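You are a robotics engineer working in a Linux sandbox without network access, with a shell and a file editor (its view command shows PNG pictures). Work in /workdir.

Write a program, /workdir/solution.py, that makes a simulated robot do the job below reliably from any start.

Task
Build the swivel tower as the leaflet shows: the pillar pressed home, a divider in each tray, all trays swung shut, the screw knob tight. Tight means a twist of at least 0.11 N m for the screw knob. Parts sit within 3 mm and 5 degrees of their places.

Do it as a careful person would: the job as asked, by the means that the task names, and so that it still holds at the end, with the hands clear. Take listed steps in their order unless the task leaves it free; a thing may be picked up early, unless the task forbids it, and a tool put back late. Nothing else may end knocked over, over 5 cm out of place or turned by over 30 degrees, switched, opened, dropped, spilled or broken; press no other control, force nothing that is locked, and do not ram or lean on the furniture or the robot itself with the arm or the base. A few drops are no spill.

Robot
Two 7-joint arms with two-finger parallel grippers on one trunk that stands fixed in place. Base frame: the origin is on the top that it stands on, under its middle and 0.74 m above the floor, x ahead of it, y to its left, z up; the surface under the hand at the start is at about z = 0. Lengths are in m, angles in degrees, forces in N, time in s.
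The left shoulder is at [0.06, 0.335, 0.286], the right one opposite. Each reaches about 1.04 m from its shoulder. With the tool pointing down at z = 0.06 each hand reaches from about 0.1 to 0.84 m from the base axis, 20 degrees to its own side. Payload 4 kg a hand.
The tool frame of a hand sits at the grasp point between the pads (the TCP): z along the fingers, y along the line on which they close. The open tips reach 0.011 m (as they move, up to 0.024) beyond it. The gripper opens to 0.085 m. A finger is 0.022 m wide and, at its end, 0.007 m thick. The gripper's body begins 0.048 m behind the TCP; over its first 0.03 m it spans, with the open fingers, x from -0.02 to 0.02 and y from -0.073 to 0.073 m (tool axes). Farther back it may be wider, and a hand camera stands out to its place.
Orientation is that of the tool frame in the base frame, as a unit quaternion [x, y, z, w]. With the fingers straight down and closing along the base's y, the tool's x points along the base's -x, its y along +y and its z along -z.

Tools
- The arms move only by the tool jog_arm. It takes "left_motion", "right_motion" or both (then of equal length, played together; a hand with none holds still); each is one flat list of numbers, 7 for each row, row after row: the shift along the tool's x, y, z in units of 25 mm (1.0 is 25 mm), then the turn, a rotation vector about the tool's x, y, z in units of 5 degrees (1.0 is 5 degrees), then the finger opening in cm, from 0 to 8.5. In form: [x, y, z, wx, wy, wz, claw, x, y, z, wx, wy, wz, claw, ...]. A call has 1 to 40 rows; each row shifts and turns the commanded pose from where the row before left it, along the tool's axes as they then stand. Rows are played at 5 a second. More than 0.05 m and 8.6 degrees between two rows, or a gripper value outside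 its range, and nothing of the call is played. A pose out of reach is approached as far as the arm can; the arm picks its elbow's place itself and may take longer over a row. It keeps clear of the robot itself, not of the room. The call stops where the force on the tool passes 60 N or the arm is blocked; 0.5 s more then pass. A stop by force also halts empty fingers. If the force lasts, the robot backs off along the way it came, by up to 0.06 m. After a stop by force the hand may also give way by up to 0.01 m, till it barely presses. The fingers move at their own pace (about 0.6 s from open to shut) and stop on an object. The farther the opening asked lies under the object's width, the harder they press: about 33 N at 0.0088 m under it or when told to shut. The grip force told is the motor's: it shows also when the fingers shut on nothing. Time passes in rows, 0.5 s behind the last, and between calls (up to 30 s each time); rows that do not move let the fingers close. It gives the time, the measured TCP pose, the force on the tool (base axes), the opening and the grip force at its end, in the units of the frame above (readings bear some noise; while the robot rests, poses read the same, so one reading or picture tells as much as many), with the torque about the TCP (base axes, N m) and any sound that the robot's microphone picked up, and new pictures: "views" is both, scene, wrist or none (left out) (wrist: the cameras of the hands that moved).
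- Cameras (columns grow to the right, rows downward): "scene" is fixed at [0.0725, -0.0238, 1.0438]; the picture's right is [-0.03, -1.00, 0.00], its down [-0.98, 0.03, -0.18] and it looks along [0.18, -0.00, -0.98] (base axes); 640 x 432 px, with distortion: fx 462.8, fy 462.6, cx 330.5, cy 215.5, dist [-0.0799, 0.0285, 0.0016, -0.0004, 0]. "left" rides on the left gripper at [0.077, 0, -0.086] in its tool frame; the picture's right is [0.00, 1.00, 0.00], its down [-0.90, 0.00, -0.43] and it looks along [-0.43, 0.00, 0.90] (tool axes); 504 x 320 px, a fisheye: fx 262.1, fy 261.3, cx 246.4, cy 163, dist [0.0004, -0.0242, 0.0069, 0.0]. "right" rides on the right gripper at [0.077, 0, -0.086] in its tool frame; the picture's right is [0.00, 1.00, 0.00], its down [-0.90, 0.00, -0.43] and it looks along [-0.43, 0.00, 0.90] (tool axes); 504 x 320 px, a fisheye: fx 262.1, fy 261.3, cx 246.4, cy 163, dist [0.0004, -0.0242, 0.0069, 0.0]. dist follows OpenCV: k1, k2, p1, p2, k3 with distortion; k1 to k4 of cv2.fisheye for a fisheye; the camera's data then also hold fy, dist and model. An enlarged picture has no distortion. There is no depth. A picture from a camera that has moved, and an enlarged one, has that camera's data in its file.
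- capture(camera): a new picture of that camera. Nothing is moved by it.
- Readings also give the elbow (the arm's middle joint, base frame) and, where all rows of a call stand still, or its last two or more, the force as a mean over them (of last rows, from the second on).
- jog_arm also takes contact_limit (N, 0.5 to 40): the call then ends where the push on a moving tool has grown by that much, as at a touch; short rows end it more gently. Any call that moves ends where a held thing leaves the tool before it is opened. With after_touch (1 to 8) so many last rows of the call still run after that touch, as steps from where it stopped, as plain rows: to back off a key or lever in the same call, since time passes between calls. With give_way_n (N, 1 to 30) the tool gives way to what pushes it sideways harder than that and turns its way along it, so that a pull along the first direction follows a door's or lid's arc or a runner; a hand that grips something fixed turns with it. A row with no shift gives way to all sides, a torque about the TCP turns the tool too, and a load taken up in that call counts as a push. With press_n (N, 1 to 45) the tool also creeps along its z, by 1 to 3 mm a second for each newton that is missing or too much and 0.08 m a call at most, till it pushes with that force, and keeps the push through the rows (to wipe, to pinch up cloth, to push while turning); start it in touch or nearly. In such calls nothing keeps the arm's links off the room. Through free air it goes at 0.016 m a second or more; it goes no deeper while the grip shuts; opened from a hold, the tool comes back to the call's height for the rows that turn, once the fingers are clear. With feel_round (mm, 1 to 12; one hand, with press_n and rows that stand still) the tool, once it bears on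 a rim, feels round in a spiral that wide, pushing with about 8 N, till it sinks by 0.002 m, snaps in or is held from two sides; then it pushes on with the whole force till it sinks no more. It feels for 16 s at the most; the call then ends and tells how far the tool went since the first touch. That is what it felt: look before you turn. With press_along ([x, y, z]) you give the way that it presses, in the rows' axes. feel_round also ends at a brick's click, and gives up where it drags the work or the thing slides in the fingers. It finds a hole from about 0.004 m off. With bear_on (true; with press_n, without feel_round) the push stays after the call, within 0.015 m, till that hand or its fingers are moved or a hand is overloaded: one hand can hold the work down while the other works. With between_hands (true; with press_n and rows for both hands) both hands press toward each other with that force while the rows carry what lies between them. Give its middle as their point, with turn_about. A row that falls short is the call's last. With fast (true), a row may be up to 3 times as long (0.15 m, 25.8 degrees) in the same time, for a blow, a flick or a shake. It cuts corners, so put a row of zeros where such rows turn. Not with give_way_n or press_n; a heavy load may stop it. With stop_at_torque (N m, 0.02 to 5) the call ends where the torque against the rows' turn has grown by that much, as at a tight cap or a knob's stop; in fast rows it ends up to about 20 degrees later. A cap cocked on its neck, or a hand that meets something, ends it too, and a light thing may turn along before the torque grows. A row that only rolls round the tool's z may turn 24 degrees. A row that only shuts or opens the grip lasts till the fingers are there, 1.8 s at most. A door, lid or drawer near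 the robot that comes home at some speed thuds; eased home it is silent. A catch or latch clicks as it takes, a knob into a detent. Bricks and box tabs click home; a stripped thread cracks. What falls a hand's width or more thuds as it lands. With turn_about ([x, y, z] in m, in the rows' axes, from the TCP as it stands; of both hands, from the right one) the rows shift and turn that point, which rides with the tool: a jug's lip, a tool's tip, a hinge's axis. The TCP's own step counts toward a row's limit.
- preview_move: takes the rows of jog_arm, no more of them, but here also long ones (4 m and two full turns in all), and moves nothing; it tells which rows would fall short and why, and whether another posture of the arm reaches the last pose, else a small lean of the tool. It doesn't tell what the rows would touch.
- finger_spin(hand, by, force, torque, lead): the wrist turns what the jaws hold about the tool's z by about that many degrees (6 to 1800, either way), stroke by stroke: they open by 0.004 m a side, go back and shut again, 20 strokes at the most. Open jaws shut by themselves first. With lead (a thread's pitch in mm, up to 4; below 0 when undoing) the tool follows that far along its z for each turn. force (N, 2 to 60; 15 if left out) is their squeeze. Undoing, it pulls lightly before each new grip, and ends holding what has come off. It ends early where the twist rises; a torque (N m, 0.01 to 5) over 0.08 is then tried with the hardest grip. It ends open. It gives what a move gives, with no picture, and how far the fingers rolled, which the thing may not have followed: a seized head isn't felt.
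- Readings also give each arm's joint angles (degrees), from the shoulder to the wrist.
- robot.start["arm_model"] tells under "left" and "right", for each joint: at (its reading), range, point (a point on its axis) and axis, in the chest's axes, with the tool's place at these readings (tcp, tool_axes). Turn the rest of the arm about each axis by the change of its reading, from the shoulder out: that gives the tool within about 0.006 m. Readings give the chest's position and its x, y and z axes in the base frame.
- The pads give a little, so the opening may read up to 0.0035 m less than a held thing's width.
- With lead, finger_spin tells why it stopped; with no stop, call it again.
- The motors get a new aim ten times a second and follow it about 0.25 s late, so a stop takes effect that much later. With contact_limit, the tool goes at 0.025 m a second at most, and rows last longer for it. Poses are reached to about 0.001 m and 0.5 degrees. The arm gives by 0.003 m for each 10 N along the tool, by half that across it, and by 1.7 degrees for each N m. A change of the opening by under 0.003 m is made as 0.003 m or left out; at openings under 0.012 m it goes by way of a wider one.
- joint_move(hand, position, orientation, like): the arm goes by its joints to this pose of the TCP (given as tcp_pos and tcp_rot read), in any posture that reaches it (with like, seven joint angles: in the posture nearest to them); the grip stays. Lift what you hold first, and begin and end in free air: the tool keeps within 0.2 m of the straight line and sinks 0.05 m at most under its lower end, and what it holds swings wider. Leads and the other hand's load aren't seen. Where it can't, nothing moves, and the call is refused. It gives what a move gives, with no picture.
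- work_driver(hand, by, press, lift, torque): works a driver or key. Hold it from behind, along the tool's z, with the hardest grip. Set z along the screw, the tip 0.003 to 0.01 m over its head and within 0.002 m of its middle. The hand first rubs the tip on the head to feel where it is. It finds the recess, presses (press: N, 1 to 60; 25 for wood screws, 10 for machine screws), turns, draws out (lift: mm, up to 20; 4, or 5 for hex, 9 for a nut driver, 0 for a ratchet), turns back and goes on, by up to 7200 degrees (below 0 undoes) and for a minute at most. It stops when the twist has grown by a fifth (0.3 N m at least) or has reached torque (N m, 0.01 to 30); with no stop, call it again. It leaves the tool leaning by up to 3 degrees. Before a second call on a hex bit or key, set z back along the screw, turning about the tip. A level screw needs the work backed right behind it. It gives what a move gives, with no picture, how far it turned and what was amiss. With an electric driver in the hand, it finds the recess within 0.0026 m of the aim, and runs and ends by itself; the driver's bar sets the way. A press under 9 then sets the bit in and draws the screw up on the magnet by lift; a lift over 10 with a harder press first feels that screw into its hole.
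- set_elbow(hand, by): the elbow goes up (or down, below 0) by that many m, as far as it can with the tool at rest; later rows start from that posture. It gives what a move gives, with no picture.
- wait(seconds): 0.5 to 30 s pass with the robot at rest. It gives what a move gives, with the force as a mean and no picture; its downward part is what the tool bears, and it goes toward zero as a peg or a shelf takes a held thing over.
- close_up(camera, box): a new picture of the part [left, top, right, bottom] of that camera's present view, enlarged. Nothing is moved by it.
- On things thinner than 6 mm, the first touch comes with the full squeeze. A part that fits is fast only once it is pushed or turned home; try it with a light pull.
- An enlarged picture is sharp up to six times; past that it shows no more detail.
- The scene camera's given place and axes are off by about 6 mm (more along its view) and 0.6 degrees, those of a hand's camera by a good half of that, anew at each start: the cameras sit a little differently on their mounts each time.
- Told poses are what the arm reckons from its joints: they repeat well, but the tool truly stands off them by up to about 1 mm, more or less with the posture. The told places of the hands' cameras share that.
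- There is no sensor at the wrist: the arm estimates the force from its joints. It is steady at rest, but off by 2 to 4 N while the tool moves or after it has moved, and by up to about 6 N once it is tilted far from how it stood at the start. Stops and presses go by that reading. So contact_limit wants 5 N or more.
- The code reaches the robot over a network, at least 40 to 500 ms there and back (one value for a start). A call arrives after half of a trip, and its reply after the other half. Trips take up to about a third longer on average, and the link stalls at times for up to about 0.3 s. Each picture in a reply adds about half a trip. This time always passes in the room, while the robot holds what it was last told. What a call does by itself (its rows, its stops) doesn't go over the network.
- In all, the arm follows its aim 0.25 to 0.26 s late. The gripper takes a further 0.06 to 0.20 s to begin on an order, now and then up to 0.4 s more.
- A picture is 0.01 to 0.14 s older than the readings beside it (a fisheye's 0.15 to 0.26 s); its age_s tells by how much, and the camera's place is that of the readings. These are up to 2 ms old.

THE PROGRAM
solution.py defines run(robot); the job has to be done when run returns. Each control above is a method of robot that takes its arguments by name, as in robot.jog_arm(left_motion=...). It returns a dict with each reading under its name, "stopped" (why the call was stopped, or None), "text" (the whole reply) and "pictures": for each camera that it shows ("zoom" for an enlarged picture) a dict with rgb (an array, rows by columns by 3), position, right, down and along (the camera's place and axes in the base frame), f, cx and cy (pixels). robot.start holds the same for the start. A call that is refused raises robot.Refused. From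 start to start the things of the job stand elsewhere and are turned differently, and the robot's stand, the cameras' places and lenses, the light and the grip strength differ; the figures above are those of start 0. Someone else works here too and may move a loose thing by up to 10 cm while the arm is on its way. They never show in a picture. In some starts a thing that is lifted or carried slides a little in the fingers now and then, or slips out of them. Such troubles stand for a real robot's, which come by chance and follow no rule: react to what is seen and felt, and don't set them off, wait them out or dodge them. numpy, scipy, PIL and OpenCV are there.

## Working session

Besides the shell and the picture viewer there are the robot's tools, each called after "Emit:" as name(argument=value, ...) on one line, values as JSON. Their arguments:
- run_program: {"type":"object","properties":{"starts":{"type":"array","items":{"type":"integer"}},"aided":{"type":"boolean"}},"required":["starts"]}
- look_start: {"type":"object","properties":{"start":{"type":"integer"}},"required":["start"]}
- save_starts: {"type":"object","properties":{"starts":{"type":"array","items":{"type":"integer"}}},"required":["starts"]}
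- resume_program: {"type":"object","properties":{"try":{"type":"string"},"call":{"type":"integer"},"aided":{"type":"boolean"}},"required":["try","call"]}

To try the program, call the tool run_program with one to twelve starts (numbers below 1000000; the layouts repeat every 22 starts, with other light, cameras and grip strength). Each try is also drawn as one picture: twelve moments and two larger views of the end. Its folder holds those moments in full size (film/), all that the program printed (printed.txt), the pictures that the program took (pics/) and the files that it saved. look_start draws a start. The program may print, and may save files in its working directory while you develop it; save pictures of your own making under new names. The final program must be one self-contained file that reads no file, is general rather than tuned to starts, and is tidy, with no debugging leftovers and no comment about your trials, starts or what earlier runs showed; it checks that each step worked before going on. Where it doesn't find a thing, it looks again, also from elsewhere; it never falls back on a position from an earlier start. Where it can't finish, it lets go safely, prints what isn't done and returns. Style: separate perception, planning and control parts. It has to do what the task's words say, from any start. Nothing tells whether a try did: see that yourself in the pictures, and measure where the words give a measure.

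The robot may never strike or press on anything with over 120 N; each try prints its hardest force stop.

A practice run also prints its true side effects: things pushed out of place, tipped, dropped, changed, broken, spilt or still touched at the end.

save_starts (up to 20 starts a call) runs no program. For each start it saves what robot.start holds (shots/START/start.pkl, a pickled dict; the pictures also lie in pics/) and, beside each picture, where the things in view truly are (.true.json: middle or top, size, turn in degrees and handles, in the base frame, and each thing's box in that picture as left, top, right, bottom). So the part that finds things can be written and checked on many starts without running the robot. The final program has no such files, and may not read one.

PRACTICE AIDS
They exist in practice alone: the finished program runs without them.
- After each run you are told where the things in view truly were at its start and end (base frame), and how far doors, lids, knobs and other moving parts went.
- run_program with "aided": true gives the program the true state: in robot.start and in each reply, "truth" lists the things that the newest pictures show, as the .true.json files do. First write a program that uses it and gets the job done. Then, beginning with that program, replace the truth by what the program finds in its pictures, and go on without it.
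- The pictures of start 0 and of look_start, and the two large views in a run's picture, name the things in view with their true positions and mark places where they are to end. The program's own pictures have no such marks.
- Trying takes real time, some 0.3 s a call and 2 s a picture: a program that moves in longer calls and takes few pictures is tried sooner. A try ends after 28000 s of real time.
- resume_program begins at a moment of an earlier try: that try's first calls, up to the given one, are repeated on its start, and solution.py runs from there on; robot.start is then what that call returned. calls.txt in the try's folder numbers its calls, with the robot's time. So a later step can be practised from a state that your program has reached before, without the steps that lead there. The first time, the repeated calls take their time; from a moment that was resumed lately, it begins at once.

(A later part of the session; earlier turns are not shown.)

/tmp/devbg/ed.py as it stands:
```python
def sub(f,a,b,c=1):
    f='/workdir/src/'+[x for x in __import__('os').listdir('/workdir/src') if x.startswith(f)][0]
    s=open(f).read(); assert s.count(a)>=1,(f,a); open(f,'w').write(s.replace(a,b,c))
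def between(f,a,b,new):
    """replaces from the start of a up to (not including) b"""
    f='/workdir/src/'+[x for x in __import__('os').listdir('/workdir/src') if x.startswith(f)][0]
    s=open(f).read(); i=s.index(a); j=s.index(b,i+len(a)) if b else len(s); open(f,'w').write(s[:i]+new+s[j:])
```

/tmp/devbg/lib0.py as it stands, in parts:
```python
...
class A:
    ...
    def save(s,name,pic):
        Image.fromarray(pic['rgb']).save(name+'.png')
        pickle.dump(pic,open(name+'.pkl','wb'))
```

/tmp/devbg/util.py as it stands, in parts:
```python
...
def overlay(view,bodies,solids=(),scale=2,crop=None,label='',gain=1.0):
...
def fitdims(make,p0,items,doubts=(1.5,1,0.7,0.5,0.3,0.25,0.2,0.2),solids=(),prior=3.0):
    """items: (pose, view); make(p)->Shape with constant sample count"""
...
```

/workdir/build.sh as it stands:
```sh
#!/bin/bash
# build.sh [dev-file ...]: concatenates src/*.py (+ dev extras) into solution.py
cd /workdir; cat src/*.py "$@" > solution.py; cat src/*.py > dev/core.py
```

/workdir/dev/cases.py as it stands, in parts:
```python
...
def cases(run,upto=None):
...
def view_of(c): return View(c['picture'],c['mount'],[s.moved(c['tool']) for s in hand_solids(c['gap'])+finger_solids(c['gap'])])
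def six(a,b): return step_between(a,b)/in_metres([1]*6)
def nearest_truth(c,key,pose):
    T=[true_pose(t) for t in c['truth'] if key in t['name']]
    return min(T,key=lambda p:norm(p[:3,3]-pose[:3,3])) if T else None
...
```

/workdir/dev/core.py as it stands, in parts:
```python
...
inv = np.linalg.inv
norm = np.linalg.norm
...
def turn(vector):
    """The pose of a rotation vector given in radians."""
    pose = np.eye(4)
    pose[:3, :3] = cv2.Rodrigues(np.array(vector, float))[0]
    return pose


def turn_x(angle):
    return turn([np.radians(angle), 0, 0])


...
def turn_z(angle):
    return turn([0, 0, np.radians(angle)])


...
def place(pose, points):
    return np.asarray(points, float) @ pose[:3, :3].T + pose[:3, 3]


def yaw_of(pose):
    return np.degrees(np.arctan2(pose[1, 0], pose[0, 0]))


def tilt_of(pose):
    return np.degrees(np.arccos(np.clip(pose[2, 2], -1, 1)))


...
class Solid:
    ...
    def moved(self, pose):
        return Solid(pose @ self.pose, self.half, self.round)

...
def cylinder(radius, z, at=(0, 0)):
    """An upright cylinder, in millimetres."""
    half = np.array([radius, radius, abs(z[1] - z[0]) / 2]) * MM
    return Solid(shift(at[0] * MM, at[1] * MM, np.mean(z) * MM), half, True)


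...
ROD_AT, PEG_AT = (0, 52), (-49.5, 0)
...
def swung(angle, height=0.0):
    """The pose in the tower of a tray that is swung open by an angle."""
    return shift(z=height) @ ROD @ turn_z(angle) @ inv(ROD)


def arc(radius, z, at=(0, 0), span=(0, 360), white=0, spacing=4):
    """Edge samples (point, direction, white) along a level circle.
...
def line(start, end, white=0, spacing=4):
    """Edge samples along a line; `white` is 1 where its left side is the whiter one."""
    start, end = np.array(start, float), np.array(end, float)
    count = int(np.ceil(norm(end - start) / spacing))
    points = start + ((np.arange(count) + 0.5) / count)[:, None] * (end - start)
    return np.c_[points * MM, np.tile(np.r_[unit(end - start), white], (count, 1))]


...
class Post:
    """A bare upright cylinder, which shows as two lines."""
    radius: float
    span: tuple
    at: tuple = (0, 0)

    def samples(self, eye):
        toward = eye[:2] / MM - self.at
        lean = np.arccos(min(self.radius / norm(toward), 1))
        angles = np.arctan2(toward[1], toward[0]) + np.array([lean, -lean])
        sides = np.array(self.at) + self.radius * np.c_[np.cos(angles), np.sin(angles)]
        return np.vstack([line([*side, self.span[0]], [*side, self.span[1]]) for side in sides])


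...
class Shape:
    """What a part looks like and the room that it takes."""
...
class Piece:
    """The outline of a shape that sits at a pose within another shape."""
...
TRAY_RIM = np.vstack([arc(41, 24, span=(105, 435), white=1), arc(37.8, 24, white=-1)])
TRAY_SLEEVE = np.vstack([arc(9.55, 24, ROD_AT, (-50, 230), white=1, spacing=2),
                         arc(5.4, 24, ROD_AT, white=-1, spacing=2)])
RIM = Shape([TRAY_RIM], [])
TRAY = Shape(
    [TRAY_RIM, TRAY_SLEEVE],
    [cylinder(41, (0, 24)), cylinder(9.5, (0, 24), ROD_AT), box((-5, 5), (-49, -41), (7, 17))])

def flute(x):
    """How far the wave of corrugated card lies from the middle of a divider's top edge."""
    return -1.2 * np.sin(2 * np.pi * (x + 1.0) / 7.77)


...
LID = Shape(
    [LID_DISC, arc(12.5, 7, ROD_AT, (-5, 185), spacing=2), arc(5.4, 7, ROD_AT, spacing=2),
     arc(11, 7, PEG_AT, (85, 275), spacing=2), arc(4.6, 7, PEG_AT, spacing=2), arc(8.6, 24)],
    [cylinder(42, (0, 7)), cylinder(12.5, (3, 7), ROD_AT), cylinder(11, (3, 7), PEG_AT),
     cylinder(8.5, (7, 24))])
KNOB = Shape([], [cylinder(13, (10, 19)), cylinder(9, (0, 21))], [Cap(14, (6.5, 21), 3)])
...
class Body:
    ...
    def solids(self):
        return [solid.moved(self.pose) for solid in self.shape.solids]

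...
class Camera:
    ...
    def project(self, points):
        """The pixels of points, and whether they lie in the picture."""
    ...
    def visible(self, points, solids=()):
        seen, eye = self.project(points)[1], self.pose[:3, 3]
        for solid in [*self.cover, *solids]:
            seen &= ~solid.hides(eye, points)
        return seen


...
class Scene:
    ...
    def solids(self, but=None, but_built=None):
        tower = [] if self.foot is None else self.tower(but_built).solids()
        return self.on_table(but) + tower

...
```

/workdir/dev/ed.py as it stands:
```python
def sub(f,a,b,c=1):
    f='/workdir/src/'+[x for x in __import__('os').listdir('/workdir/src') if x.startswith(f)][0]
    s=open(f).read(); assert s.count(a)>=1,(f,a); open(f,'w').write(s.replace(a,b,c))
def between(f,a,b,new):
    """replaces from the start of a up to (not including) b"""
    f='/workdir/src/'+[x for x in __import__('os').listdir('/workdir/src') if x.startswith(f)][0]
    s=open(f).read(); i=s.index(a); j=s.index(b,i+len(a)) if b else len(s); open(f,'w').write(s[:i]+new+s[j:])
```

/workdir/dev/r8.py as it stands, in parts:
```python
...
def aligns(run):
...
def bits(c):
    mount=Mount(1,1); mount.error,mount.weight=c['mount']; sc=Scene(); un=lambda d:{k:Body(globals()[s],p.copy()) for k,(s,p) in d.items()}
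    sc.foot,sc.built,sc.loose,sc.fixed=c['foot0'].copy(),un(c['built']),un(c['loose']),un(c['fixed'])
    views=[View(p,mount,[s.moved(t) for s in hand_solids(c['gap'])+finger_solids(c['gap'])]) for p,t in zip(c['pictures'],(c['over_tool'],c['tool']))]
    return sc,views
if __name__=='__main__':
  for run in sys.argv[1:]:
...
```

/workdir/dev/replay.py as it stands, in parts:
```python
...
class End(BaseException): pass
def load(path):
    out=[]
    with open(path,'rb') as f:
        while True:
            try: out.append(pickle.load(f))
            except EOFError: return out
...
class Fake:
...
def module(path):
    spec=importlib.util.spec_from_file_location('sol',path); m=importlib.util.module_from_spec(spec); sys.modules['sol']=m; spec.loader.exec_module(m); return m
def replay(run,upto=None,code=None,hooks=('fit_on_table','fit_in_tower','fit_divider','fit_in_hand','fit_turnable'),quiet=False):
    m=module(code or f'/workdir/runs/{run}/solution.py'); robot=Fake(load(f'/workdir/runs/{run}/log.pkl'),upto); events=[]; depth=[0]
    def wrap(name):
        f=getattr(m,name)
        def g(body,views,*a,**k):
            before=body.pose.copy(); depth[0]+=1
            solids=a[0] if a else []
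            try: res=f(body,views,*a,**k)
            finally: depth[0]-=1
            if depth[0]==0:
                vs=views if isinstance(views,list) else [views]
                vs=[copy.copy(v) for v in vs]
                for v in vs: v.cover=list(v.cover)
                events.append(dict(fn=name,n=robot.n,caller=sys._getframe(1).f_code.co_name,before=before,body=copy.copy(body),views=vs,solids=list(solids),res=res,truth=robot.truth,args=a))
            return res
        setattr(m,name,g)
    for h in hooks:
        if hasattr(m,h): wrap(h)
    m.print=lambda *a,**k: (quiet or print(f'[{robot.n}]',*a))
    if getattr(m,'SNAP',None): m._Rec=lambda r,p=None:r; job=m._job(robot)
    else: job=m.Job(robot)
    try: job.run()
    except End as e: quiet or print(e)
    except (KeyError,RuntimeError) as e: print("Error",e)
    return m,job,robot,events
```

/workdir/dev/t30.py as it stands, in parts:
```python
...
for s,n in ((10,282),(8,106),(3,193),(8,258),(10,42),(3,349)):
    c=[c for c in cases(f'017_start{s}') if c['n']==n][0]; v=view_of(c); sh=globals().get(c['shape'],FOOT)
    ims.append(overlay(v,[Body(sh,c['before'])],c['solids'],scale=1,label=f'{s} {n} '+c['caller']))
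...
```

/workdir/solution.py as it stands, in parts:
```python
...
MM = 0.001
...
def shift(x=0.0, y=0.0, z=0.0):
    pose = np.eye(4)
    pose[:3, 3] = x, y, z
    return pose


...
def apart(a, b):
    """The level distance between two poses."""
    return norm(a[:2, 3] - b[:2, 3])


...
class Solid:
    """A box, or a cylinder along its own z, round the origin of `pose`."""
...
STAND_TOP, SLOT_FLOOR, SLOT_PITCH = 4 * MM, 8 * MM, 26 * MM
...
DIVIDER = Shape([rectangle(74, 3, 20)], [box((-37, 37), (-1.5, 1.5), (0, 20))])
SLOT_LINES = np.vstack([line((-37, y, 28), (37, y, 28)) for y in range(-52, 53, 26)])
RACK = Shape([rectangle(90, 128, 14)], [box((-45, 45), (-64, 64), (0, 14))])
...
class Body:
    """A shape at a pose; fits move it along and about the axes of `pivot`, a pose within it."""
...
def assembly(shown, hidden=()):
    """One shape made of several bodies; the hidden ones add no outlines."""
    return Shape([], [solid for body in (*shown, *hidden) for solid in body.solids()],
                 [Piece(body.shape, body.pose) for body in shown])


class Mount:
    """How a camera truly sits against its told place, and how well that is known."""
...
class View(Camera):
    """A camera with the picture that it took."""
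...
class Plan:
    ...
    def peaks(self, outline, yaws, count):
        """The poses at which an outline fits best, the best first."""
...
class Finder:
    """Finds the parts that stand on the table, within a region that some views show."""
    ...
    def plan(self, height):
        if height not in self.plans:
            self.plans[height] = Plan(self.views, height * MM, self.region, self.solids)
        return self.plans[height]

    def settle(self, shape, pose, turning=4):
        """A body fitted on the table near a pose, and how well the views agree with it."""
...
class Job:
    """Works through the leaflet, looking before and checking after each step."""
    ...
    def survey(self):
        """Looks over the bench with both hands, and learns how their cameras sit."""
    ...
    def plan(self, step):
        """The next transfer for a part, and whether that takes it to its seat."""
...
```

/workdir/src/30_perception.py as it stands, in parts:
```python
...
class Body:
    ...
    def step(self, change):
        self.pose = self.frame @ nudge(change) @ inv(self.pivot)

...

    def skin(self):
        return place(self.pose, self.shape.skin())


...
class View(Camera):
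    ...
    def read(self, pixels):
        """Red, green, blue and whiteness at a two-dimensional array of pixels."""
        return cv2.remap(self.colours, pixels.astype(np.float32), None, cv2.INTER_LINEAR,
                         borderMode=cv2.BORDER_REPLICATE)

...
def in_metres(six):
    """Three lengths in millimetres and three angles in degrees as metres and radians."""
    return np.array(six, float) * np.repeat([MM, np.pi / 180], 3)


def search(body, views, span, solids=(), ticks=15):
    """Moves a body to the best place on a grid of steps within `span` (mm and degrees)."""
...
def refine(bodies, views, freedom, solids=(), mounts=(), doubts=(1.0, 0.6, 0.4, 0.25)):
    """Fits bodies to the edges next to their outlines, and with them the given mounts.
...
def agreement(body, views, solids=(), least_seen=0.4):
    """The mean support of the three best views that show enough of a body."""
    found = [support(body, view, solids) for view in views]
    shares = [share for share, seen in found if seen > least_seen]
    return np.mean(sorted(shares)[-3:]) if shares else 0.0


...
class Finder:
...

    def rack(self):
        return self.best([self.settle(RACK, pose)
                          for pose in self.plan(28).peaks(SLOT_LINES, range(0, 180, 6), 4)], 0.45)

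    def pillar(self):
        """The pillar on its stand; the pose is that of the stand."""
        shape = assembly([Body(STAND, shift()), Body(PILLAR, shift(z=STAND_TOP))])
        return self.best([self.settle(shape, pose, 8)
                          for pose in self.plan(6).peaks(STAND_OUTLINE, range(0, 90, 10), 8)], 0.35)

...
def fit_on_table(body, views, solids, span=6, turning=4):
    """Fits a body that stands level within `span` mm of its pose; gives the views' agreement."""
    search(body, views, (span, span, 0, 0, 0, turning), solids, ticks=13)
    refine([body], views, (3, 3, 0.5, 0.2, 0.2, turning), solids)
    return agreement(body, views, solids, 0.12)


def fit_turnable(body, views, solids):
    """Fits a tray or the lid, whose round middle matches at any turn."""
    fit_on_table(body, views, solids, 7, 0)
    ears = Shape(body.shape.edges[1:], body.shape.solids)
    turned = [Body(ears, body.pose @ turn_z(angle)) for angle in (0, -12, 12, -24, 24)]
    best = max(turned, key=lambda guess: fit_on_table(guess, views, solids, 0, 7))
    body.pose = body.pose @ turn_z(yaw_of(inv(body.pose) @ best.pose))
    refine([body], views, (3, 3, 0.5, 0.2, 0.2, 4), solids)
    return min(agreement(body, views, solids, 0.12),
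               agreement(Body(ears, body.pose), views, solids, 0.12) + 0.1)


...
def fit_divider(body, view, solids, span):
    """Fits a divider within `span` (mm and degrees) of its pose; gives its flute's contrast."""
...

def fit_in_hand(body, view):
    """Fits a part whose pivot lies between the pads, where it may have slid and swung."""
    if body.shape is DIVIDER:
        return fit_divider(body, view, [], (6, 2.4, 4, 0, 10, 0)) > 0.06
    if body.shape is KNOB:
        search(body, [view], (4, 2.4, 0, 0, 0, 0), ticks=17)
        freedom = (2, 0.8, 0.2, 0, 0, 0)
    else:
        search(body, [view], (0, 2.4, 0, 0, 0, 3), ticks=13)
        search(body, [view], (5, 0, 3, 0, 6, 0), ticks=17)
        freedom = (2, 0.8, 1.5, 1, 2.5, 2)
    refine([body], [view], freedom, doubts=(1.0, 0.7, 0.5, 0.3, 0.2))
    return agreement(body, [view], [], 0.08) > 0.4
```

```bash
cd /workdir/dev; cat > surv.py <<'EOF'
"""finder(run): the Finder of a recorded survey, with the present code."""
from util import *; from replay import *
def survey_views(run):
    f=f'/tmp/sv_{run}.pkl'
    try: S=pickle.load(open(f,'rb'))
    except FileNotFoundError:
        m=module(f'/workdir/runs/{run}/solution.py'); robot=Fake(load(f'/workdir/runs/{run}/log.pkl'),12); job=m.Job(robot); got=[]
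        def find(s,name): got.append(s); raise End()
        m.Finder.find=find
        try: job.survey()
        except End: pass
        F=got[0]; truth={}
        for x in robot.log[:10]:
            for t in x[2].get('truth',[]): truth[(t['name'],tuple(t['centre']))]=t
        S=([(v.picture,v.mount.error,v.mount.weight,[(s.pose,s.half,s.round) for s in v.cover]) for v in F.views],F.region,list(truth.values()))
        pickle.dump(S,open(f,'wb'))
    views=[]
    for p,e,w,cov in S[0]:
        M=Mount(1,1); M.error,M.weight=e,w; views.append(View(p,M,[Solid(*s) for s in cov]))
    return views,S[1],S[2]
RUNS=[f'017_start{s}' for s in (1,3,4,6,7,8,9,10)]+[f'010_start{s}' for s in (0,2,5,12)]
if __name__=='__main__':
  for run in RUNS:
    views,region,truth=survey_views(run); F=Finder(views,region)
    D=np.array([t['centre'] for t in truth if 'divider' in t['name']]); c=D.mean(0)
    full=assembly([Body(RACK,shift()),*(Body(DIVIDER,shift(0,k*SLOT_PITCH,SLOT_FLOOR)) for k in range(-2,3))])
    out=[]
    for pose in F.plan(28).peaks(SLOT_LINES,range(0,180,6),3):
        if apart(pose,shift(*c))>0.07: out.append(('far',round(F.settle(RACK,pose)[0],2),round(F.settle(full,pose)[0],2))); continue
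        for k in range(-2,3):
            p=pose@shift(0,k*SLOT_PITCH); s,b=F.settle(RACK,p); s2,b2=F.settle(full,p)
            out.append(('*'*(k==0),round((b.pose[1,3]-c[1])/MM),round(s,2),round(s2,2)))
    print(run,len(D),str(out).replace('np.float64','').replace("'",''))
EOF
python surv.py; python - <<'EOF'
from replay import *
log=load('/workdir/runs/017_start6/log.pkl'); print([t for t in log[22][2]['truth'] if 'pillar' in t['name']])
EOF
```

```text
017_start1 5 [(, -61, (0.4), (0.28)), (, -26, (0.37), (0.32)), (*, -1, (0.69), (0.48)), (, 21, (0.41), (0.34)), (, 49, (0.28), (0.26)), (, -78, (0.23), (0.23)), (, -61, (0.4), (0.28)), (*, -26, (0.37), (0.32)), (, -1, (0.69), (0.48)), (, 21, (0.41), (0.34)), (, -26, (0.37), (0.32)), (, -1, (0.69), (0.48)), (*, 21, (0.41), (0.34)), (, 49, (0.28), (0.26)), (, 73, (0.24), (0.23))]
017_start3 5 [(, -48, (0.49), (0.35)), (, -23, (0.4), (0.33)), (*, -1, (0.76), (0.51)), (, 25, (0.47), (0.37)), (, 60, (0.47), (0.29)), (, -23, (0.4), (0.33)), (, -1, (0.76), (0.51)), (*, 25, (0.47), (0.37)), (, 60, (0.47), (0.29)), (, 82, (0.33), (0.26)), (, -77, (0.26), (0.25)), (, -48, (0.49), (0.35)), (*, -23, (0.4), (0.33)), (, -1, (0.76), (0.51)), (, 25, (0.47), (0.37))]
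017_start4 5 [(, -50, (0.48), (0.36)), (, -23, (0.46), (0.4)), (*, 0, (0.83), (0.56)), (, 29, (0.42), (0.41)), (, 61, (0.52), (0.33)), (, -24, (0.46), (0.4)), (, 0, (0.83), (0.56)), (*, 24, (0.49), (0.41)), (, 53, (0.37), (0.33)), (, 80, (0.36), (0.29)), (, -77, (0.27), (0.28)), (, -50, (0.48), (0.36)), (*, -23, (0.46), (0.4)), (, 0, (0.83), (0.56)), (, 29, (0.42), (0.41))]
017_start6 5 [(far, (0.19), (0.25)), (, -46, (0.48), (0.35)), (, -25, (0.38), (0.33)), (*, 1, (0.64), (0.45)), (, 23, (0.44), (0.32)), (, 52, (0.29), (0.25)), (far, (0.17), (0.22))]
017_start7 5 [(, -49, (0.42), (0.31)), (, -24, (0.3), (0.3)), (*, 0, (0.6), (0.45)), (, 24, (0.35), (0.33)), (, 53, (0.24), (0.25)), (far, (0.24), (0.22)), (, -24, (0.3), (0.3)), (, 0, (0.6), (0.45)), (*, 24, (0.35), (0.33)), (, 53, (0.24), (0.25)), (, 82, (0.23), (0.2))]
017_start8 5 [(, -51, (0.46), (0.36)), (, -24, (0.44), (0.39)), (*, 0, (0.83), (0.56)), (, 24, (0.49), (0.41)), (, 54, (0.37), (0.32)), (far, (0.24), (0.26)), (far, (0.19), (0.21))]
017_start9 5 [(, -50, (0.44), (0.33)), (, -27, (0.41), (0.33)), (*, -1, (0.73), (0.48)), (, 26, (0.43), (0.36)), (, 51, (0.38), (0.32)), (far, (0.29), (0.3)), (far, (0.27), (0.19))]
017_start10 5 [(, -43, (0.6), (0.4)), (, -16, (0.57), (0.4)), (*, 4, (0.59), (0.41)), (, 31, (0.53), (0.36)), (, 58, (0.4), (0.3)), (, -97, (0.29), (0.24)), (, -70, (0.34), (0.31)), (*, -43, (0.6), (0.4)), (, -16, (0.57), (0.4)), (, 4, (0.59), (0.4)), (, -70, (0.34), (0.31)), (, -43, (0.6), (0.4)), (*, -16, (0.57), (0.4)), (, 4, (0.59), (0.4)), (, 31, (0.53), (0.36))]
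010_start0 5 [(, -53, (0.34), (0.33)), (, -32, (0.55), (0.36)), (*, 2, (0.66), (0.46)), (, 26, (0.41), (0.35)), (, 54, (0.3), (0.27)), (, -95, (0.29), (0.22)), (, -68, (0.34), (0.26)), (*, -41, (0.57), (0.35)), (, -14, (0.56), (0.33)), (, 7, (0.54), (0.4)), (far, (0.15), (0.24))]
010_start2 5 [(, -63, (0.46), (0.31)), (, -31, (0.4), (0.34)), (*, -2, (0.7), (0.46)), (, 21, (0.46), (0.35)), (, 48, (0.32), (0.27)), (, -31, (0.4), (0.34)), (, -2, (0.7), (0.46)), (*, 21, (0.46), (0.35)), (, 48, (0.32), (0.27)), (, 68, (0.29), (0.22)), (, -71, (0.33), (0.29)), (, -48, (0.48), (0.33)), (*, -18, (0.57), (0.34)), (, 4, (0.53), (0.4)), (, 31, (0.49), (0.34))]
010_start5 5 [(, -59, (0.36), (0.29)), (, -29, (0.38), (0.32)), (*, -1, (0.67), (0.46)), (, 22, (0.45), (0.33)), (, 49, (0.32), (0.27)), (, -110, (0.22), (0.23)), (, -77, (0.28), (0.24)), (*, -59, (0.36), (0.29)), (, -29, (0.38), (0.32)), (, -1, (0.67), (0.46)), (far, (0.19), (0.22))]
010_start12 5 [(, -59, (0.34), (0.3)), (, -28, (0.36), (0.31)), (*, -1, (0.7), (0.46)), (, 22, (0.43), (0.31)), (, 50, (0.29), (0.23)), (, -107, (0.18), (0.19)), (, -76, (0.25), (0.25)), (*, -59, (0.34), (0.3)), (, -28, (0.36), (0.31)), (, -1, (0.7), (0.46)), (far, (0.16), (0.22))]
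[{'name': 'white pillar', 'centre': [0.416, 0.206, 0.018], 'size': [0.016, 0.016, 0.129], 'yaw': 59.0, 'tilt': 84, 'foot_top_z': [0.001, 0.036]}]
```

```bash
cd /workdir/dev; cat > t32.py <<'EOF'
from r8 import *
import core
C=[c for s in (1,3,4,7,8,9,10) for c in aligns(f'017_start{s}') if 'tray' in c['name'] and 'divider' not in c['name'] and not c['msg']]
HP=shift(0,-41*MM,12*MM)@turn_x(90)
ims=[]; items=[]
for c in C:
    sc,views=bits(c); v=views[1]; P=c['tool']@inv(c['grip']); p=place(P,[(0,-47*MM,12*MM)])
    if v.visible(p,Body(TRAY,P).solids()[:2]).all():
        items.append((P,v)); x,y=v.project(p)[0][0].astype(int); im=cv2.copyMakeBorder(v.picture['rgb'],60,60,60,60,0)[y+10:y+110,x+10:x+110]
        ims.append(cv2.resize(np.clip(im*1.5,0,255).astype(np.uint8),None,fx=2.5,fy=2.5,interpolation=cv2.INTER_CUBIC))
print(len(C),len(items)); save(ims[:12],6)
EOF
python t32.py
```

```text
30 12
```

View /workdir/dev/v.png

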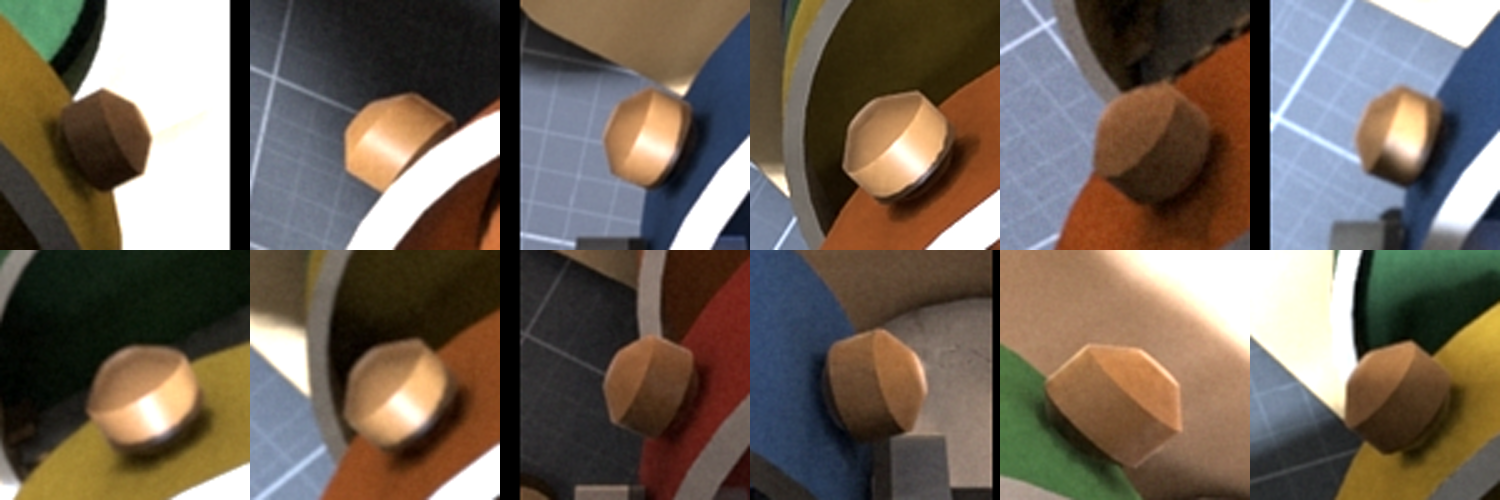

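```bash
cd /workdir/dev; cat >> t32.py <<'EOF'
def make(p):
    r,a,b,z,x=p
    P=shift(x*MM,0,z*MM)@turn_x(90)
    ring=lambda h:np.c_[arc(5,h,spacing=1.5)[:,:3]*[r/5,r/5,1],arc(5,h,spacing=1.5)[:,3:]]
    h=Shape([ring(a),ring(b)],[],[Post(r,(44.4,47.2))])
    return Shape([],[cylinder(41,(0,24)),cylinder(5,(43.3,48.3)).moved(shift(z=12*MM)@turn_x(90))],[Piece(h,P)])
p,sd,w=fitdims(make,(5,43.5,47.5,12,0),items); print(p,sd,w)
ims=[]
for P,v in items: ims.append(overlay(v,[Body(make(p),P)],scale=3,crop=250,gain=1.5))
save(ims,6)
EOF
python t32.py
```

```text
30 12
[ 4.465 42.56  46.584 12.334 -0.25 ] [0.064 0.043 0.044 0.117 0.061] [0.397 0.391 0.392 0.608 0.568 0.463 0.394 0.278 0.584 0.294 0.409 0.488]
```

View /workdir/dev/v.png

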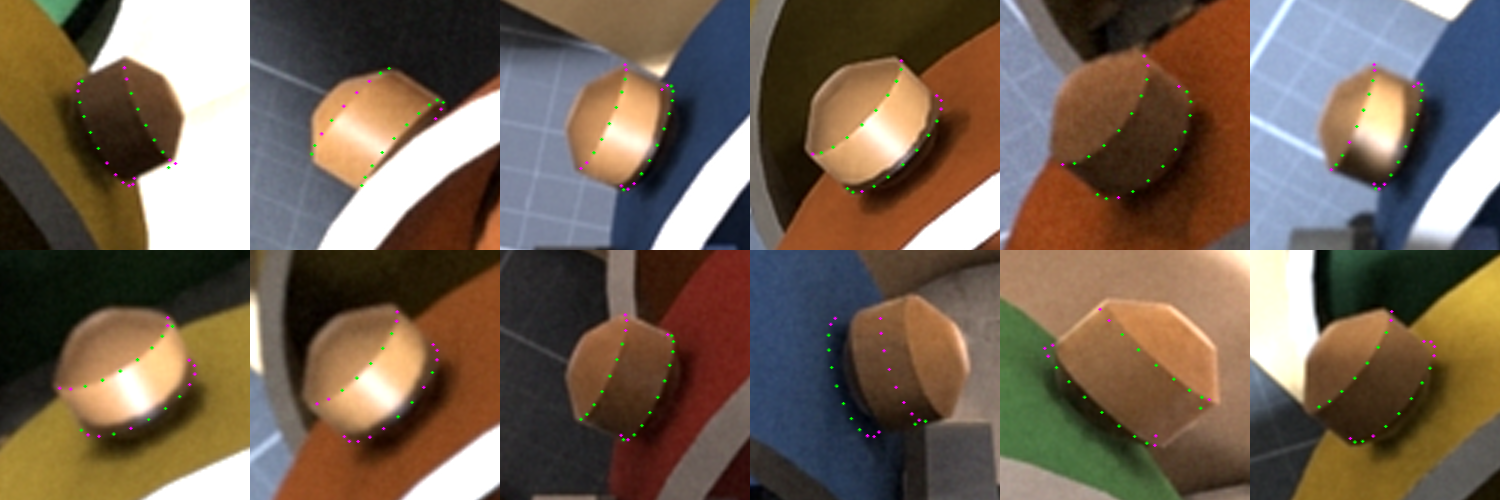

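```bash
cd /workdir/dev; cat > /tmp/e2.py <<'EOF'
from ed import *
sub('20','''    span: tuple
    at: tuple = (0, 0)

    def samples(self, eye):
        toward''','''    span: tuple
    at: tuple = (0, 0)
    spacing: float = 4

    def samples(self, eye):
        toward''')
sub('20','''        return np.vstack([line([*side, self.span[0]], [*side, self.span[1]]) for side in sides])''',
'''        return np.vstack([line([*side, self.span[0]], [*side, self.span[1]], 0, self.spacing)
                          for side in sides])''')
between('20','RIM = Shape([TRAY_RIM], [])','def flute(x)','''HANDLE = Piece(Shape([arc(4.6, 43, spacing=1.5), arc(4.6, 46.7, spacing=1.5)], [],
                     [Post(4.6, (43.3, 46.4), spacing=0.8)]), shift(z=12 * MM) @ turn_x(90))
RIM = Shape([TRAY_RIM], [])
TRAY = Shape([TRAY_RIM, TRAY_SLEEVE], [cylinder(41, (0, 24)), cylinder(9.5, (0, 24), ROD_AT),
                                       cylinder(4.5, (41, 48.5)).moved(HANDLE.pose)], [HANDLE])


''')
sub('20','''    def skin(self):
        """A few''','''    def marks(self):
        """The shape less its first outline, the round middle that matches at any turn."""
        return Shape(self.edges[1:], self.solids, self.curved)

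    def skin(self):
        """A few''')
sub('30','''    """Fits a tray or the lid, whose round middle matches at any turn."""
    fit_on_table(body, views, solids, 7, 0)
    ears = Shape(body.shape.edges[1:], body.shape.solids)
''','''    """Fits a tray or the lid: first its middle, then its turn."""
    fit_on_table(body, views, solids, 7, 0)
    ears = body.shape.marks()
''')
between('30','def fit_in_hand','', '''def fit_in_hand(body, view):
    """Fits a part whose pivot lies between the pads, where it may have slid and swung."""
    if body.shape is DIVIDER:
        view = View(view.picture, view.mount)    # the top edge shows between the fingers
        return fit_divider(body, view, [], (6, 2.4, 4, 0, 10, 0)) > 0.1
    if body.shape is KNOB:
        search(body, [view], (4, 2.4, 0, 0, 0, 0), ticks=17)
        freedom = (2, 0.8, 0.2, 0, 0, 0)
    else:
        search(body, [view], (0, 2.4, 0, 3, 0, 3), ticks=13)
        search(body, [view], (5, 0, 3, 0, 9, 0), ticks=19)
        freedom = (2, 0.8, 1.5, 1.5, 2.5, 2)
    if body.shape in (TRAY, LID):
        refine([body], [view], freedom, doubts=(1.5, 1.0, 0.6))
        marks = Body(body.shape.marks(), body.pose)
        search(marks, [view], (0, 0, 0, 0, 0, 9), ticks=37)
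        body.pose = marks.pose
    refine([body], [view], freedom, doubts=(1.0, 0.7, 0.5, 0.3, 0.2))
    return agreement(body, [view], [], 0.08) > 0.4
''')
between('30','    def rack(self):','    def pillar(self):','''    def rack(self):
        """The rack; its dividers tell its place best, as its outline half matches a slot away."""
        found = (self.settle(RACK, pose)
                 for pose in self.plan(28).peaks(SLOT_LINES, range(0, 180, 6), 3))
        return next((body for score, body in found if score > 0.45), None)

''')
EOF
PYTHONPATH=. python /tmp/e2.py; ../build.sh; cat > t33.py <<'EOF'
from cases import *
C=[(s,c,view_of(c)) for s in (1,3,4,7,8,9,10) for c in cases(f'017_start{s}') if c['caller']=='measure_hold']
rng=np.random.default_rng(0); Z=np.zeros((1,6))
r=[]
for s,c,v in C:
    if c['shape']=='DIVIDER':
        b=Body(DIVIDER,c['before'].copy(),c['pivot']); v2=View(v.picture,v.mount); k=fit_divider(b,v2,[],(6,2.4,4,0,10,0)); T=nearest_truth(c,'divider',b.pose)
        b2=Body(DIVIDER,c['before']@shift(y=0.012),c['pivot']); r.append((k,fit_divider(b2,v2,[],(6,2.4,4,0,10,0)),*six(c['after'],b.pose)[:3]))
r=np.array(r); print('divider',np.percentile(r,[0,10,50,90,100],axis=0).round(2))
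for s,c,v in C:
    if c['shape']!='TRAY': continue
    P=c['before']; t=min([t for t in c['truth'] if 'tray' in t['name']],key=lambda t:norm(np.array(t['centre'])-place(P,(0,0.006,0.012))))
    b=Body(TRAY,P.copy(),c['pivot']); fit_in_hand(b,v); a=agreement(b,[v],[],0.08); sl=lambda p:place(p,(0,.052,.012)); E=[]
    for k in range(6):
        q=Body(TRAY,P@turn_z(rng.uniform(-5,5)),c['pivot']); q.step(in_metres(rng.uniform(-1,1,6)*(2,0.7,2.5,1.5,5,1.5))); fit_in_hand(q,v); E.append(norm((sl(q.pose)-sl(b.pose))[:2])/MM)
    d=(sl(b.pose)-sl(c['after']))/MM
    if max(E)>0.7 or norm(d[:2])>0.5 or a<0.6: print(s,c['n'],f'a{a:.2f} tilt {tilt_of(b.pose):.1f}/{t["tilt"]} yaw {wrap(yaw_of(b.pose)-t["yaw"]):.1f}/{wrap(yaw_of(c["after"])-t["yaw"]):.1f}','change',d.round(1),np.sort(E).round(1),'sleeve x',round(place(inv(c['tool']),sl(b.pose))[0]/MM))
EOF
python t33.py
```

```text
divider [[ 0.2   0.04 -2.73 -1.8  -0.96]
 [ 0.23  0.05 -0.24 -0.3  -0.28]
 [ 0.33  0.07  0.    0.    0.  ]
 [ 0.39  0.09  0.33  0.15  0.65]
 [ 0.45  0.1   5.    2.25  1.68]]
1 48 a0.74 tilt 0.4/0 yaw -0.2/-0.2 change [ 0.1  0.1 -0.1] [0.  0.1 0.1 0.1 0.2 1.2] sleeve x 22
1 101 a0.89 tilt 0.3/0 yaw -0.1/-0.1 change [0.  0.1 0.2] [ 0.1  0.1  0.1  0.1  0.2 15.6] sleeve x 44
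1 144 a0.60 tilt 0.4/0 yaw -0.2/-0.3 change [-0.   0.3 -0.2] [0.  0.2 0.9 1.  1.2 2.5] sleeve x -24
1 147 a0.61 tilt 0.4/0 yaw 0.4/0.4 change [-0.   0.2 -0.2] [0.  0.  0.  0.  0.1 3.3] sleeve x -23
3 44 a0.83 tilt 0.4/0 yaw -0.1/-0.0 change [-0.1  0.  -0.1] [0.  0.  0.  0.  0.1 3.3] sleeve x -22
3 47 a0.79 tilt 0.3/1 yaw -0.5/-0.5 change [-0.  0. -0.] [0.  0.  0.  0.  0.3 4. ] sleeve x -21
3 173 a0.83 tilt 0.2/0 yaw 0.1/0.1 change [-0.1  0.  -0.1] [0.  0.  0.  0.  0.1 0.8] sleeve x -36
4 95 a0.78 tilt 0.8/0 yaw 0.4/0.2 change [0.3 0.  0.8] [0.2 0.3 0.4 0.4 0.7 1.2] sleeve x 45
4 148 a0.74 tilt 0.2/0 yaw -0.3/-0.3 change [-0.  0. -0.] [ 0.   0.   0.   0.2  0.8 13.2] sleeve x 34
4 232 a0.70 tilt 0.5/0 yaw -0.2/-0.2 change [0. 0. 0.] [0.  0.  0.  0.  0.1 1.1] sleeve x 23
7 43 a0.77 tilt 0.3/0 yaw -0.0/-0.0 change [-0.2  0.  -0.1] [0.  0.  0.  0.  0.2 4.1] sleeve x -21
7 46 a0.78 tilt 0.3/0 yaw -0.4/-0.4 change [-0.3  0.1 -0.2] [0.  0.  0.1 0.1 0.7 1.3] sleeve x -21
7 131 a0.66 tilt 0.1/0 yaw -0.0/0.1 change [-0.3 -0.  -0.2] [0.  0.  0.  0.  0.  1.9] sleeve x -44
8 40 a0.85 tilt 1.9/2 yaw 0.4/0.4 change [0.1 0.  0.1] [0. 0. 0. 0. 0. 2.] sleeve x 44
9 38 a0.71 tilt 2.1/2 yaw -0.3/0.1 change [ 1.9 -1.9  0.9] [0.  0.  0.  0.1 2.1 6.7] sleeve x -17
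9 41 a0.66 tilt 1.3/1 yaw 0.5/0.8 change [ 2.5 -2.1  1.2] [0.  0.  0.  0.  6.1 6.3] sleeve x -18
9 79 a0.60 tilt 1.9/2 yaw 0.0/0.8 change [ 0.2 -0.  -2. ] [0.2 0.4 0.8 3.8 4.  9.3] sleeve x -41
9 82 a0.64 tilt 1.3/2 yaw 0.5/0.4 change [-0.4  0.1 -0.2] [0.  0.2 0.5 1.1 3.3 4.1] sleeve x -41
9 118 a0.57 tilt 2.4/2 yaw -0.2/0.5 change [-0.6  3.7 -1.3] [0.  0.  0.  0.2 0.6 2.4] sleeve x -37
9 144 a0.58 tilt 2.5/2 yaw 0.3/-2.1 change [-3.3  1.7  6.6] [0.  0.1 0.1 0.1 2.3 3.4] sleeve x -36
9 151 a0.58 tilt 2.5/2 yaw 0.2/-4.2 change [-4.6 -0.6  5.2] [0.  0.  0.  0.1 0.1 7.3] sleeve x -37
9 158 a0.57 tilt 2.5/2 yaw 0.2/-2.5 change [-3.6  0.4  7.1] [0.  0.  0.  0.4 1.5 7. ] sleeve x -37
9 165 a0.59 tilt 2.5/2 yaw 0.2/-2.2 change [-3.   0.5  7.1] [0.  0.  0.  0.  0.  0.1] sleeve x -37
10 66 a0.70 tilt 0.2/0 yaw 0.4/0.3 change [ 0. -0.  0.] [0.1 0.1 0.1 0.6 1.  1.5] sleeve x 21
10 69 a0.72 tilt 0.2/0 yaw -0.3/-0.3 change [ 0.  0. -0.] [0.  0.  0.  0.1 0.9 1.4] sleeve x 21
10 122 a0.70 tilt 2.0/2 yaw 0.1/0.2 change [ 0.1 -0.1  0.1] [0.  0.  0.  0.  0.1 0.8] sleeve x 44
10 165 a0.73 tilt 0.2/0 yaw 0.7/-2.0 change [-0.9  2.4 -0.4] [ 0.   0.   0.   0.   0.1 10.5] sleeve x -35
10 168 a0.72 tilt 9.7/10 yaw -0.1/-4.9 change [-1.5  4.3 16.2] [0.1 0.1 0.4 0.5 1.  1.9] sleeve x -35
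10 175 a0.67 tilt 1.6/0 yaw 0.0/-5.5 change [-1.5  3.5  5.5] [ 0.8  0.9  0.9  0.9  3.  10.7] sleeve x -35
10 184 a0.68 tilt 4.8/5 yaw 0.9/-4.7 change [-2.6  4.2 -0.1] [0.3 0.5 0.5 0.5 4.5 9.9] sleeve x -34
10 193 a0.71 tilt 1.2/1 yaw -0.2/-3.6 change [-1.8  2.4  0.2] [0.  0.1 0.1 0.1 0.2 2. ] sleeve x -34
10 202 a0.70 tilt 0.8/1 yaw 0.3/0.2 change [0. 0. 0.] [0.  0.  0.  0.  0.1 9.8] sleeve x -34
```

```bash
cd /workdir/dev; cat > /tmp/e3.py <<'EOF'
from ed import *
between('30','def fit_in_hand','', '''def fit_in_hand(body, view):
    """Fits a part whose pivot lies between the pads, where it may have slid and swung."""
    if body.shape is DIVIDER:
        view = View(view.picture, view.mount)    # the top edge shows between the fingers
        return fit_divider(body, view, [], (6, 2.4, 4, 0, 10, 0)) > 0.14
    across, along = (0, 2.4, 0, 3, 0, 3), (5, 0, 3, 0, 9, 0)
    orders, freedom = ([], [across, along], [along, across], [along]), (2, 0.8, 1.5, 1.5, 2.5, 2)
    if body.shape is KNOB:
        orders, freedom = ([(4, 2.4, 0, 0, 0, 0)],), (2, 0.8, 0.2, 0, 0, 0)
    guesses = [Body(body.shape, body.pose, body.pivot) for _ in orders]
    for guess, order in zip(guesses, orders):
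        for span in order:
            search(guess, [view], span, ticks=17)
        for doubts in ((2, 1.5, 1.0, 0.6), (1.0, 0.7, 0.5, 0.3, 0.2)):
            if body.shape in (TRAY, LID):
                marks = Body(body.shape.marks(), guess.pose)
                search(marks, [view], (0, 0, 0, 0, 0, 7), ticks=29)
                guess.pose = marks.pose
            refine([guess], [view], freedom, doubts=doubts)
    body.pose = max(guesses, key=lambda guess: agreement(guess, [view], [], 0.08)).pose
    return agreement(body, [view], [], 0.08) > 0.4
''')
EOF
PYTHONPATH=. python /tmp/e3.py; ../build.sh; python - <<'EOF'
import re
s=open('t33.py').read()
s=s.replace("r=np.array(r); print","""        if abs(r[-1][2])>1.5 or abs(r[-1][3])>1: print(s,c['n'],np.round(r[-1],2),'old',(place(inv(c['after']),T[:3,3])/MM).round(1),'new',(place(inv(b.pose),T[:3,3])/MM).round(1))
r=np.array(r); print""")
open('t33.py','w').write(s)
EOF
time python t33.py
```

```text
3 193 [ 0.29  0.04 -2.73 -1.65  0.94] old [-1.6 -0.3  1.8] new [1.2 1.4 0.9]
8 106 [ 0.36  0.07 -0.1  -1.2  -0.59] old [-1.6 -2.4 -0.7] new [-1.5 -1.2 -0.1]
8 116 [ 0.33  0.07 -1.57 -1.8  -0.96] old [-3.3 -3.1 -0.9] new [-1.7 -1.3  0. ]
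10 89 [0.23 0.06 5.   0.3  1.68] old [4.4 0.5 1.1] new [-0.6  0.2 -0.6]
10 231 [0.2  0.09 2.28 2.25 1.02] old [ 5.  -0.   0.2] new [ 2.8 -2.3 -0.8]
divider [[ 0.2   0.04 -2.73 -1.8  -0.96]
 [ 0.23  0.05 -0.24 -0.3  -0.28]
 [ 0.33  0.07  0.    0.    0.  ]
 [ 0.39  0.09  0.33  0.15  0.65]
 [ 0.45  0.1   5.    2.25  1.68]]
1 186 a0.69 tilt 0.2/1 yaw -0.3/-0.5 change [0. 0. 0.] [0.  0.  0.  0.  0.  2.3] sleeve x -33
7 89 a0.83 tilt 0.8/1 yaw 0.6/0.4 change [0.3 0.5 0.4] [0.  0.  0.  0.1 0.1 0.1] sleeve x 23
9 38 a0.71 tilt 2.1/2 yaw -0.3/0.1 change [ 1.9 -1.9  0.9] [0.  0.  0.  0.1 0.1 0.1] sleeve x -17
9 41 a0.66 tilt 1.3/1 yaw 0.5/0.8 change [ 2.5 -2.1  1.2] [0. 0. 0. 0. 0. 0.] sleeve x -18
9 79 a0.60 tilt 1.9/2 yaw -0.0/0.8 change [ 0.2 -0.  -2. ] [0.  0.3 0.5 0.5 1.3 1.4] sleeve x -41
9 82 a0.64 tilt 1.3/2 yaw 0.4/0.4 change [-0.3  0.1 -0.2] [0.  0.4 0.9 1.8 1.9 3.9] sleeve x -41
9 118 a0.57 tilt 2.4/2 yaw -0.2/0.5 change [-0.6  3.7 -1.3] [0.  0.  0.  0.  0.1 0.1] sleeve x -37
9 144 a0.58 tilt 2.5/2 yaw 0.3/-2.1 change [-3.3  1.7  6.6] [0.  0.  0.  0.  0.  3.2] sleeve x -36
9 151 a0.58 tilt 2.5/2 yaw 0.2/-4.2 change [-4.7 -0.6  5.2] [0.  0.  0.  0.1 0.2 0.2] sleeve x -37
9 158 a0.57 tilt 2.5/2 yaw 0.2/-2.5 change [-3.6  0.4  7.1] [0.  0.  0.  0.2 0.4 2.3] sleeve x -37
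9 165 a0.59 tilt 2.5/2 yaw 0.2/-2.2 change [-3.   0.5  7.1] [0.  0.  0.  0.  0.  0.1] sleeve x -37
10 165 a0.73 tilt 0.2/0 yaw 0.7/-2.0 change [-0.9  2.4 -0.4] [ 0.   0.   0.   0.   0.  10.9] sleeve x -35
10 168 a0.71 tilt 9.9/10 yaw 0.1/-4.9 change [-1.6  4.4 16.2] [0.  0.  0.  0.1 0.4 0.4] sleeve x -35
10 175 a0.73 tilt 0.2/0 yaw 0.2/-5.5 change [-2.4  3.   6.2] [0.  0.  0.  0.  0.1 5. ] sleeve x -34
10 184 a0.68 tilt 4.9/5 yaw 0.6/-4.7 change [-2.8  3.7  0.1] [ 0.   0.   0.   0.   0.2 10.6] sleeve x -34
10 193 a0.71 tilt 1.2/1 yaw -0.2/-3.6 change [-1.8  2.4  0.2] [0. 0. 0. 0. 0. 0.] sleeve x -34
10 202 a0.70 tilt 0.8/1 yaw 0.3/0.2 change [ 0.  -0.   0.1] [0.  0.  0.  0.  0.  9.8] sleeve x -34
real	4m20.529s
user	6m40.433s
sys	0m8.228s
```

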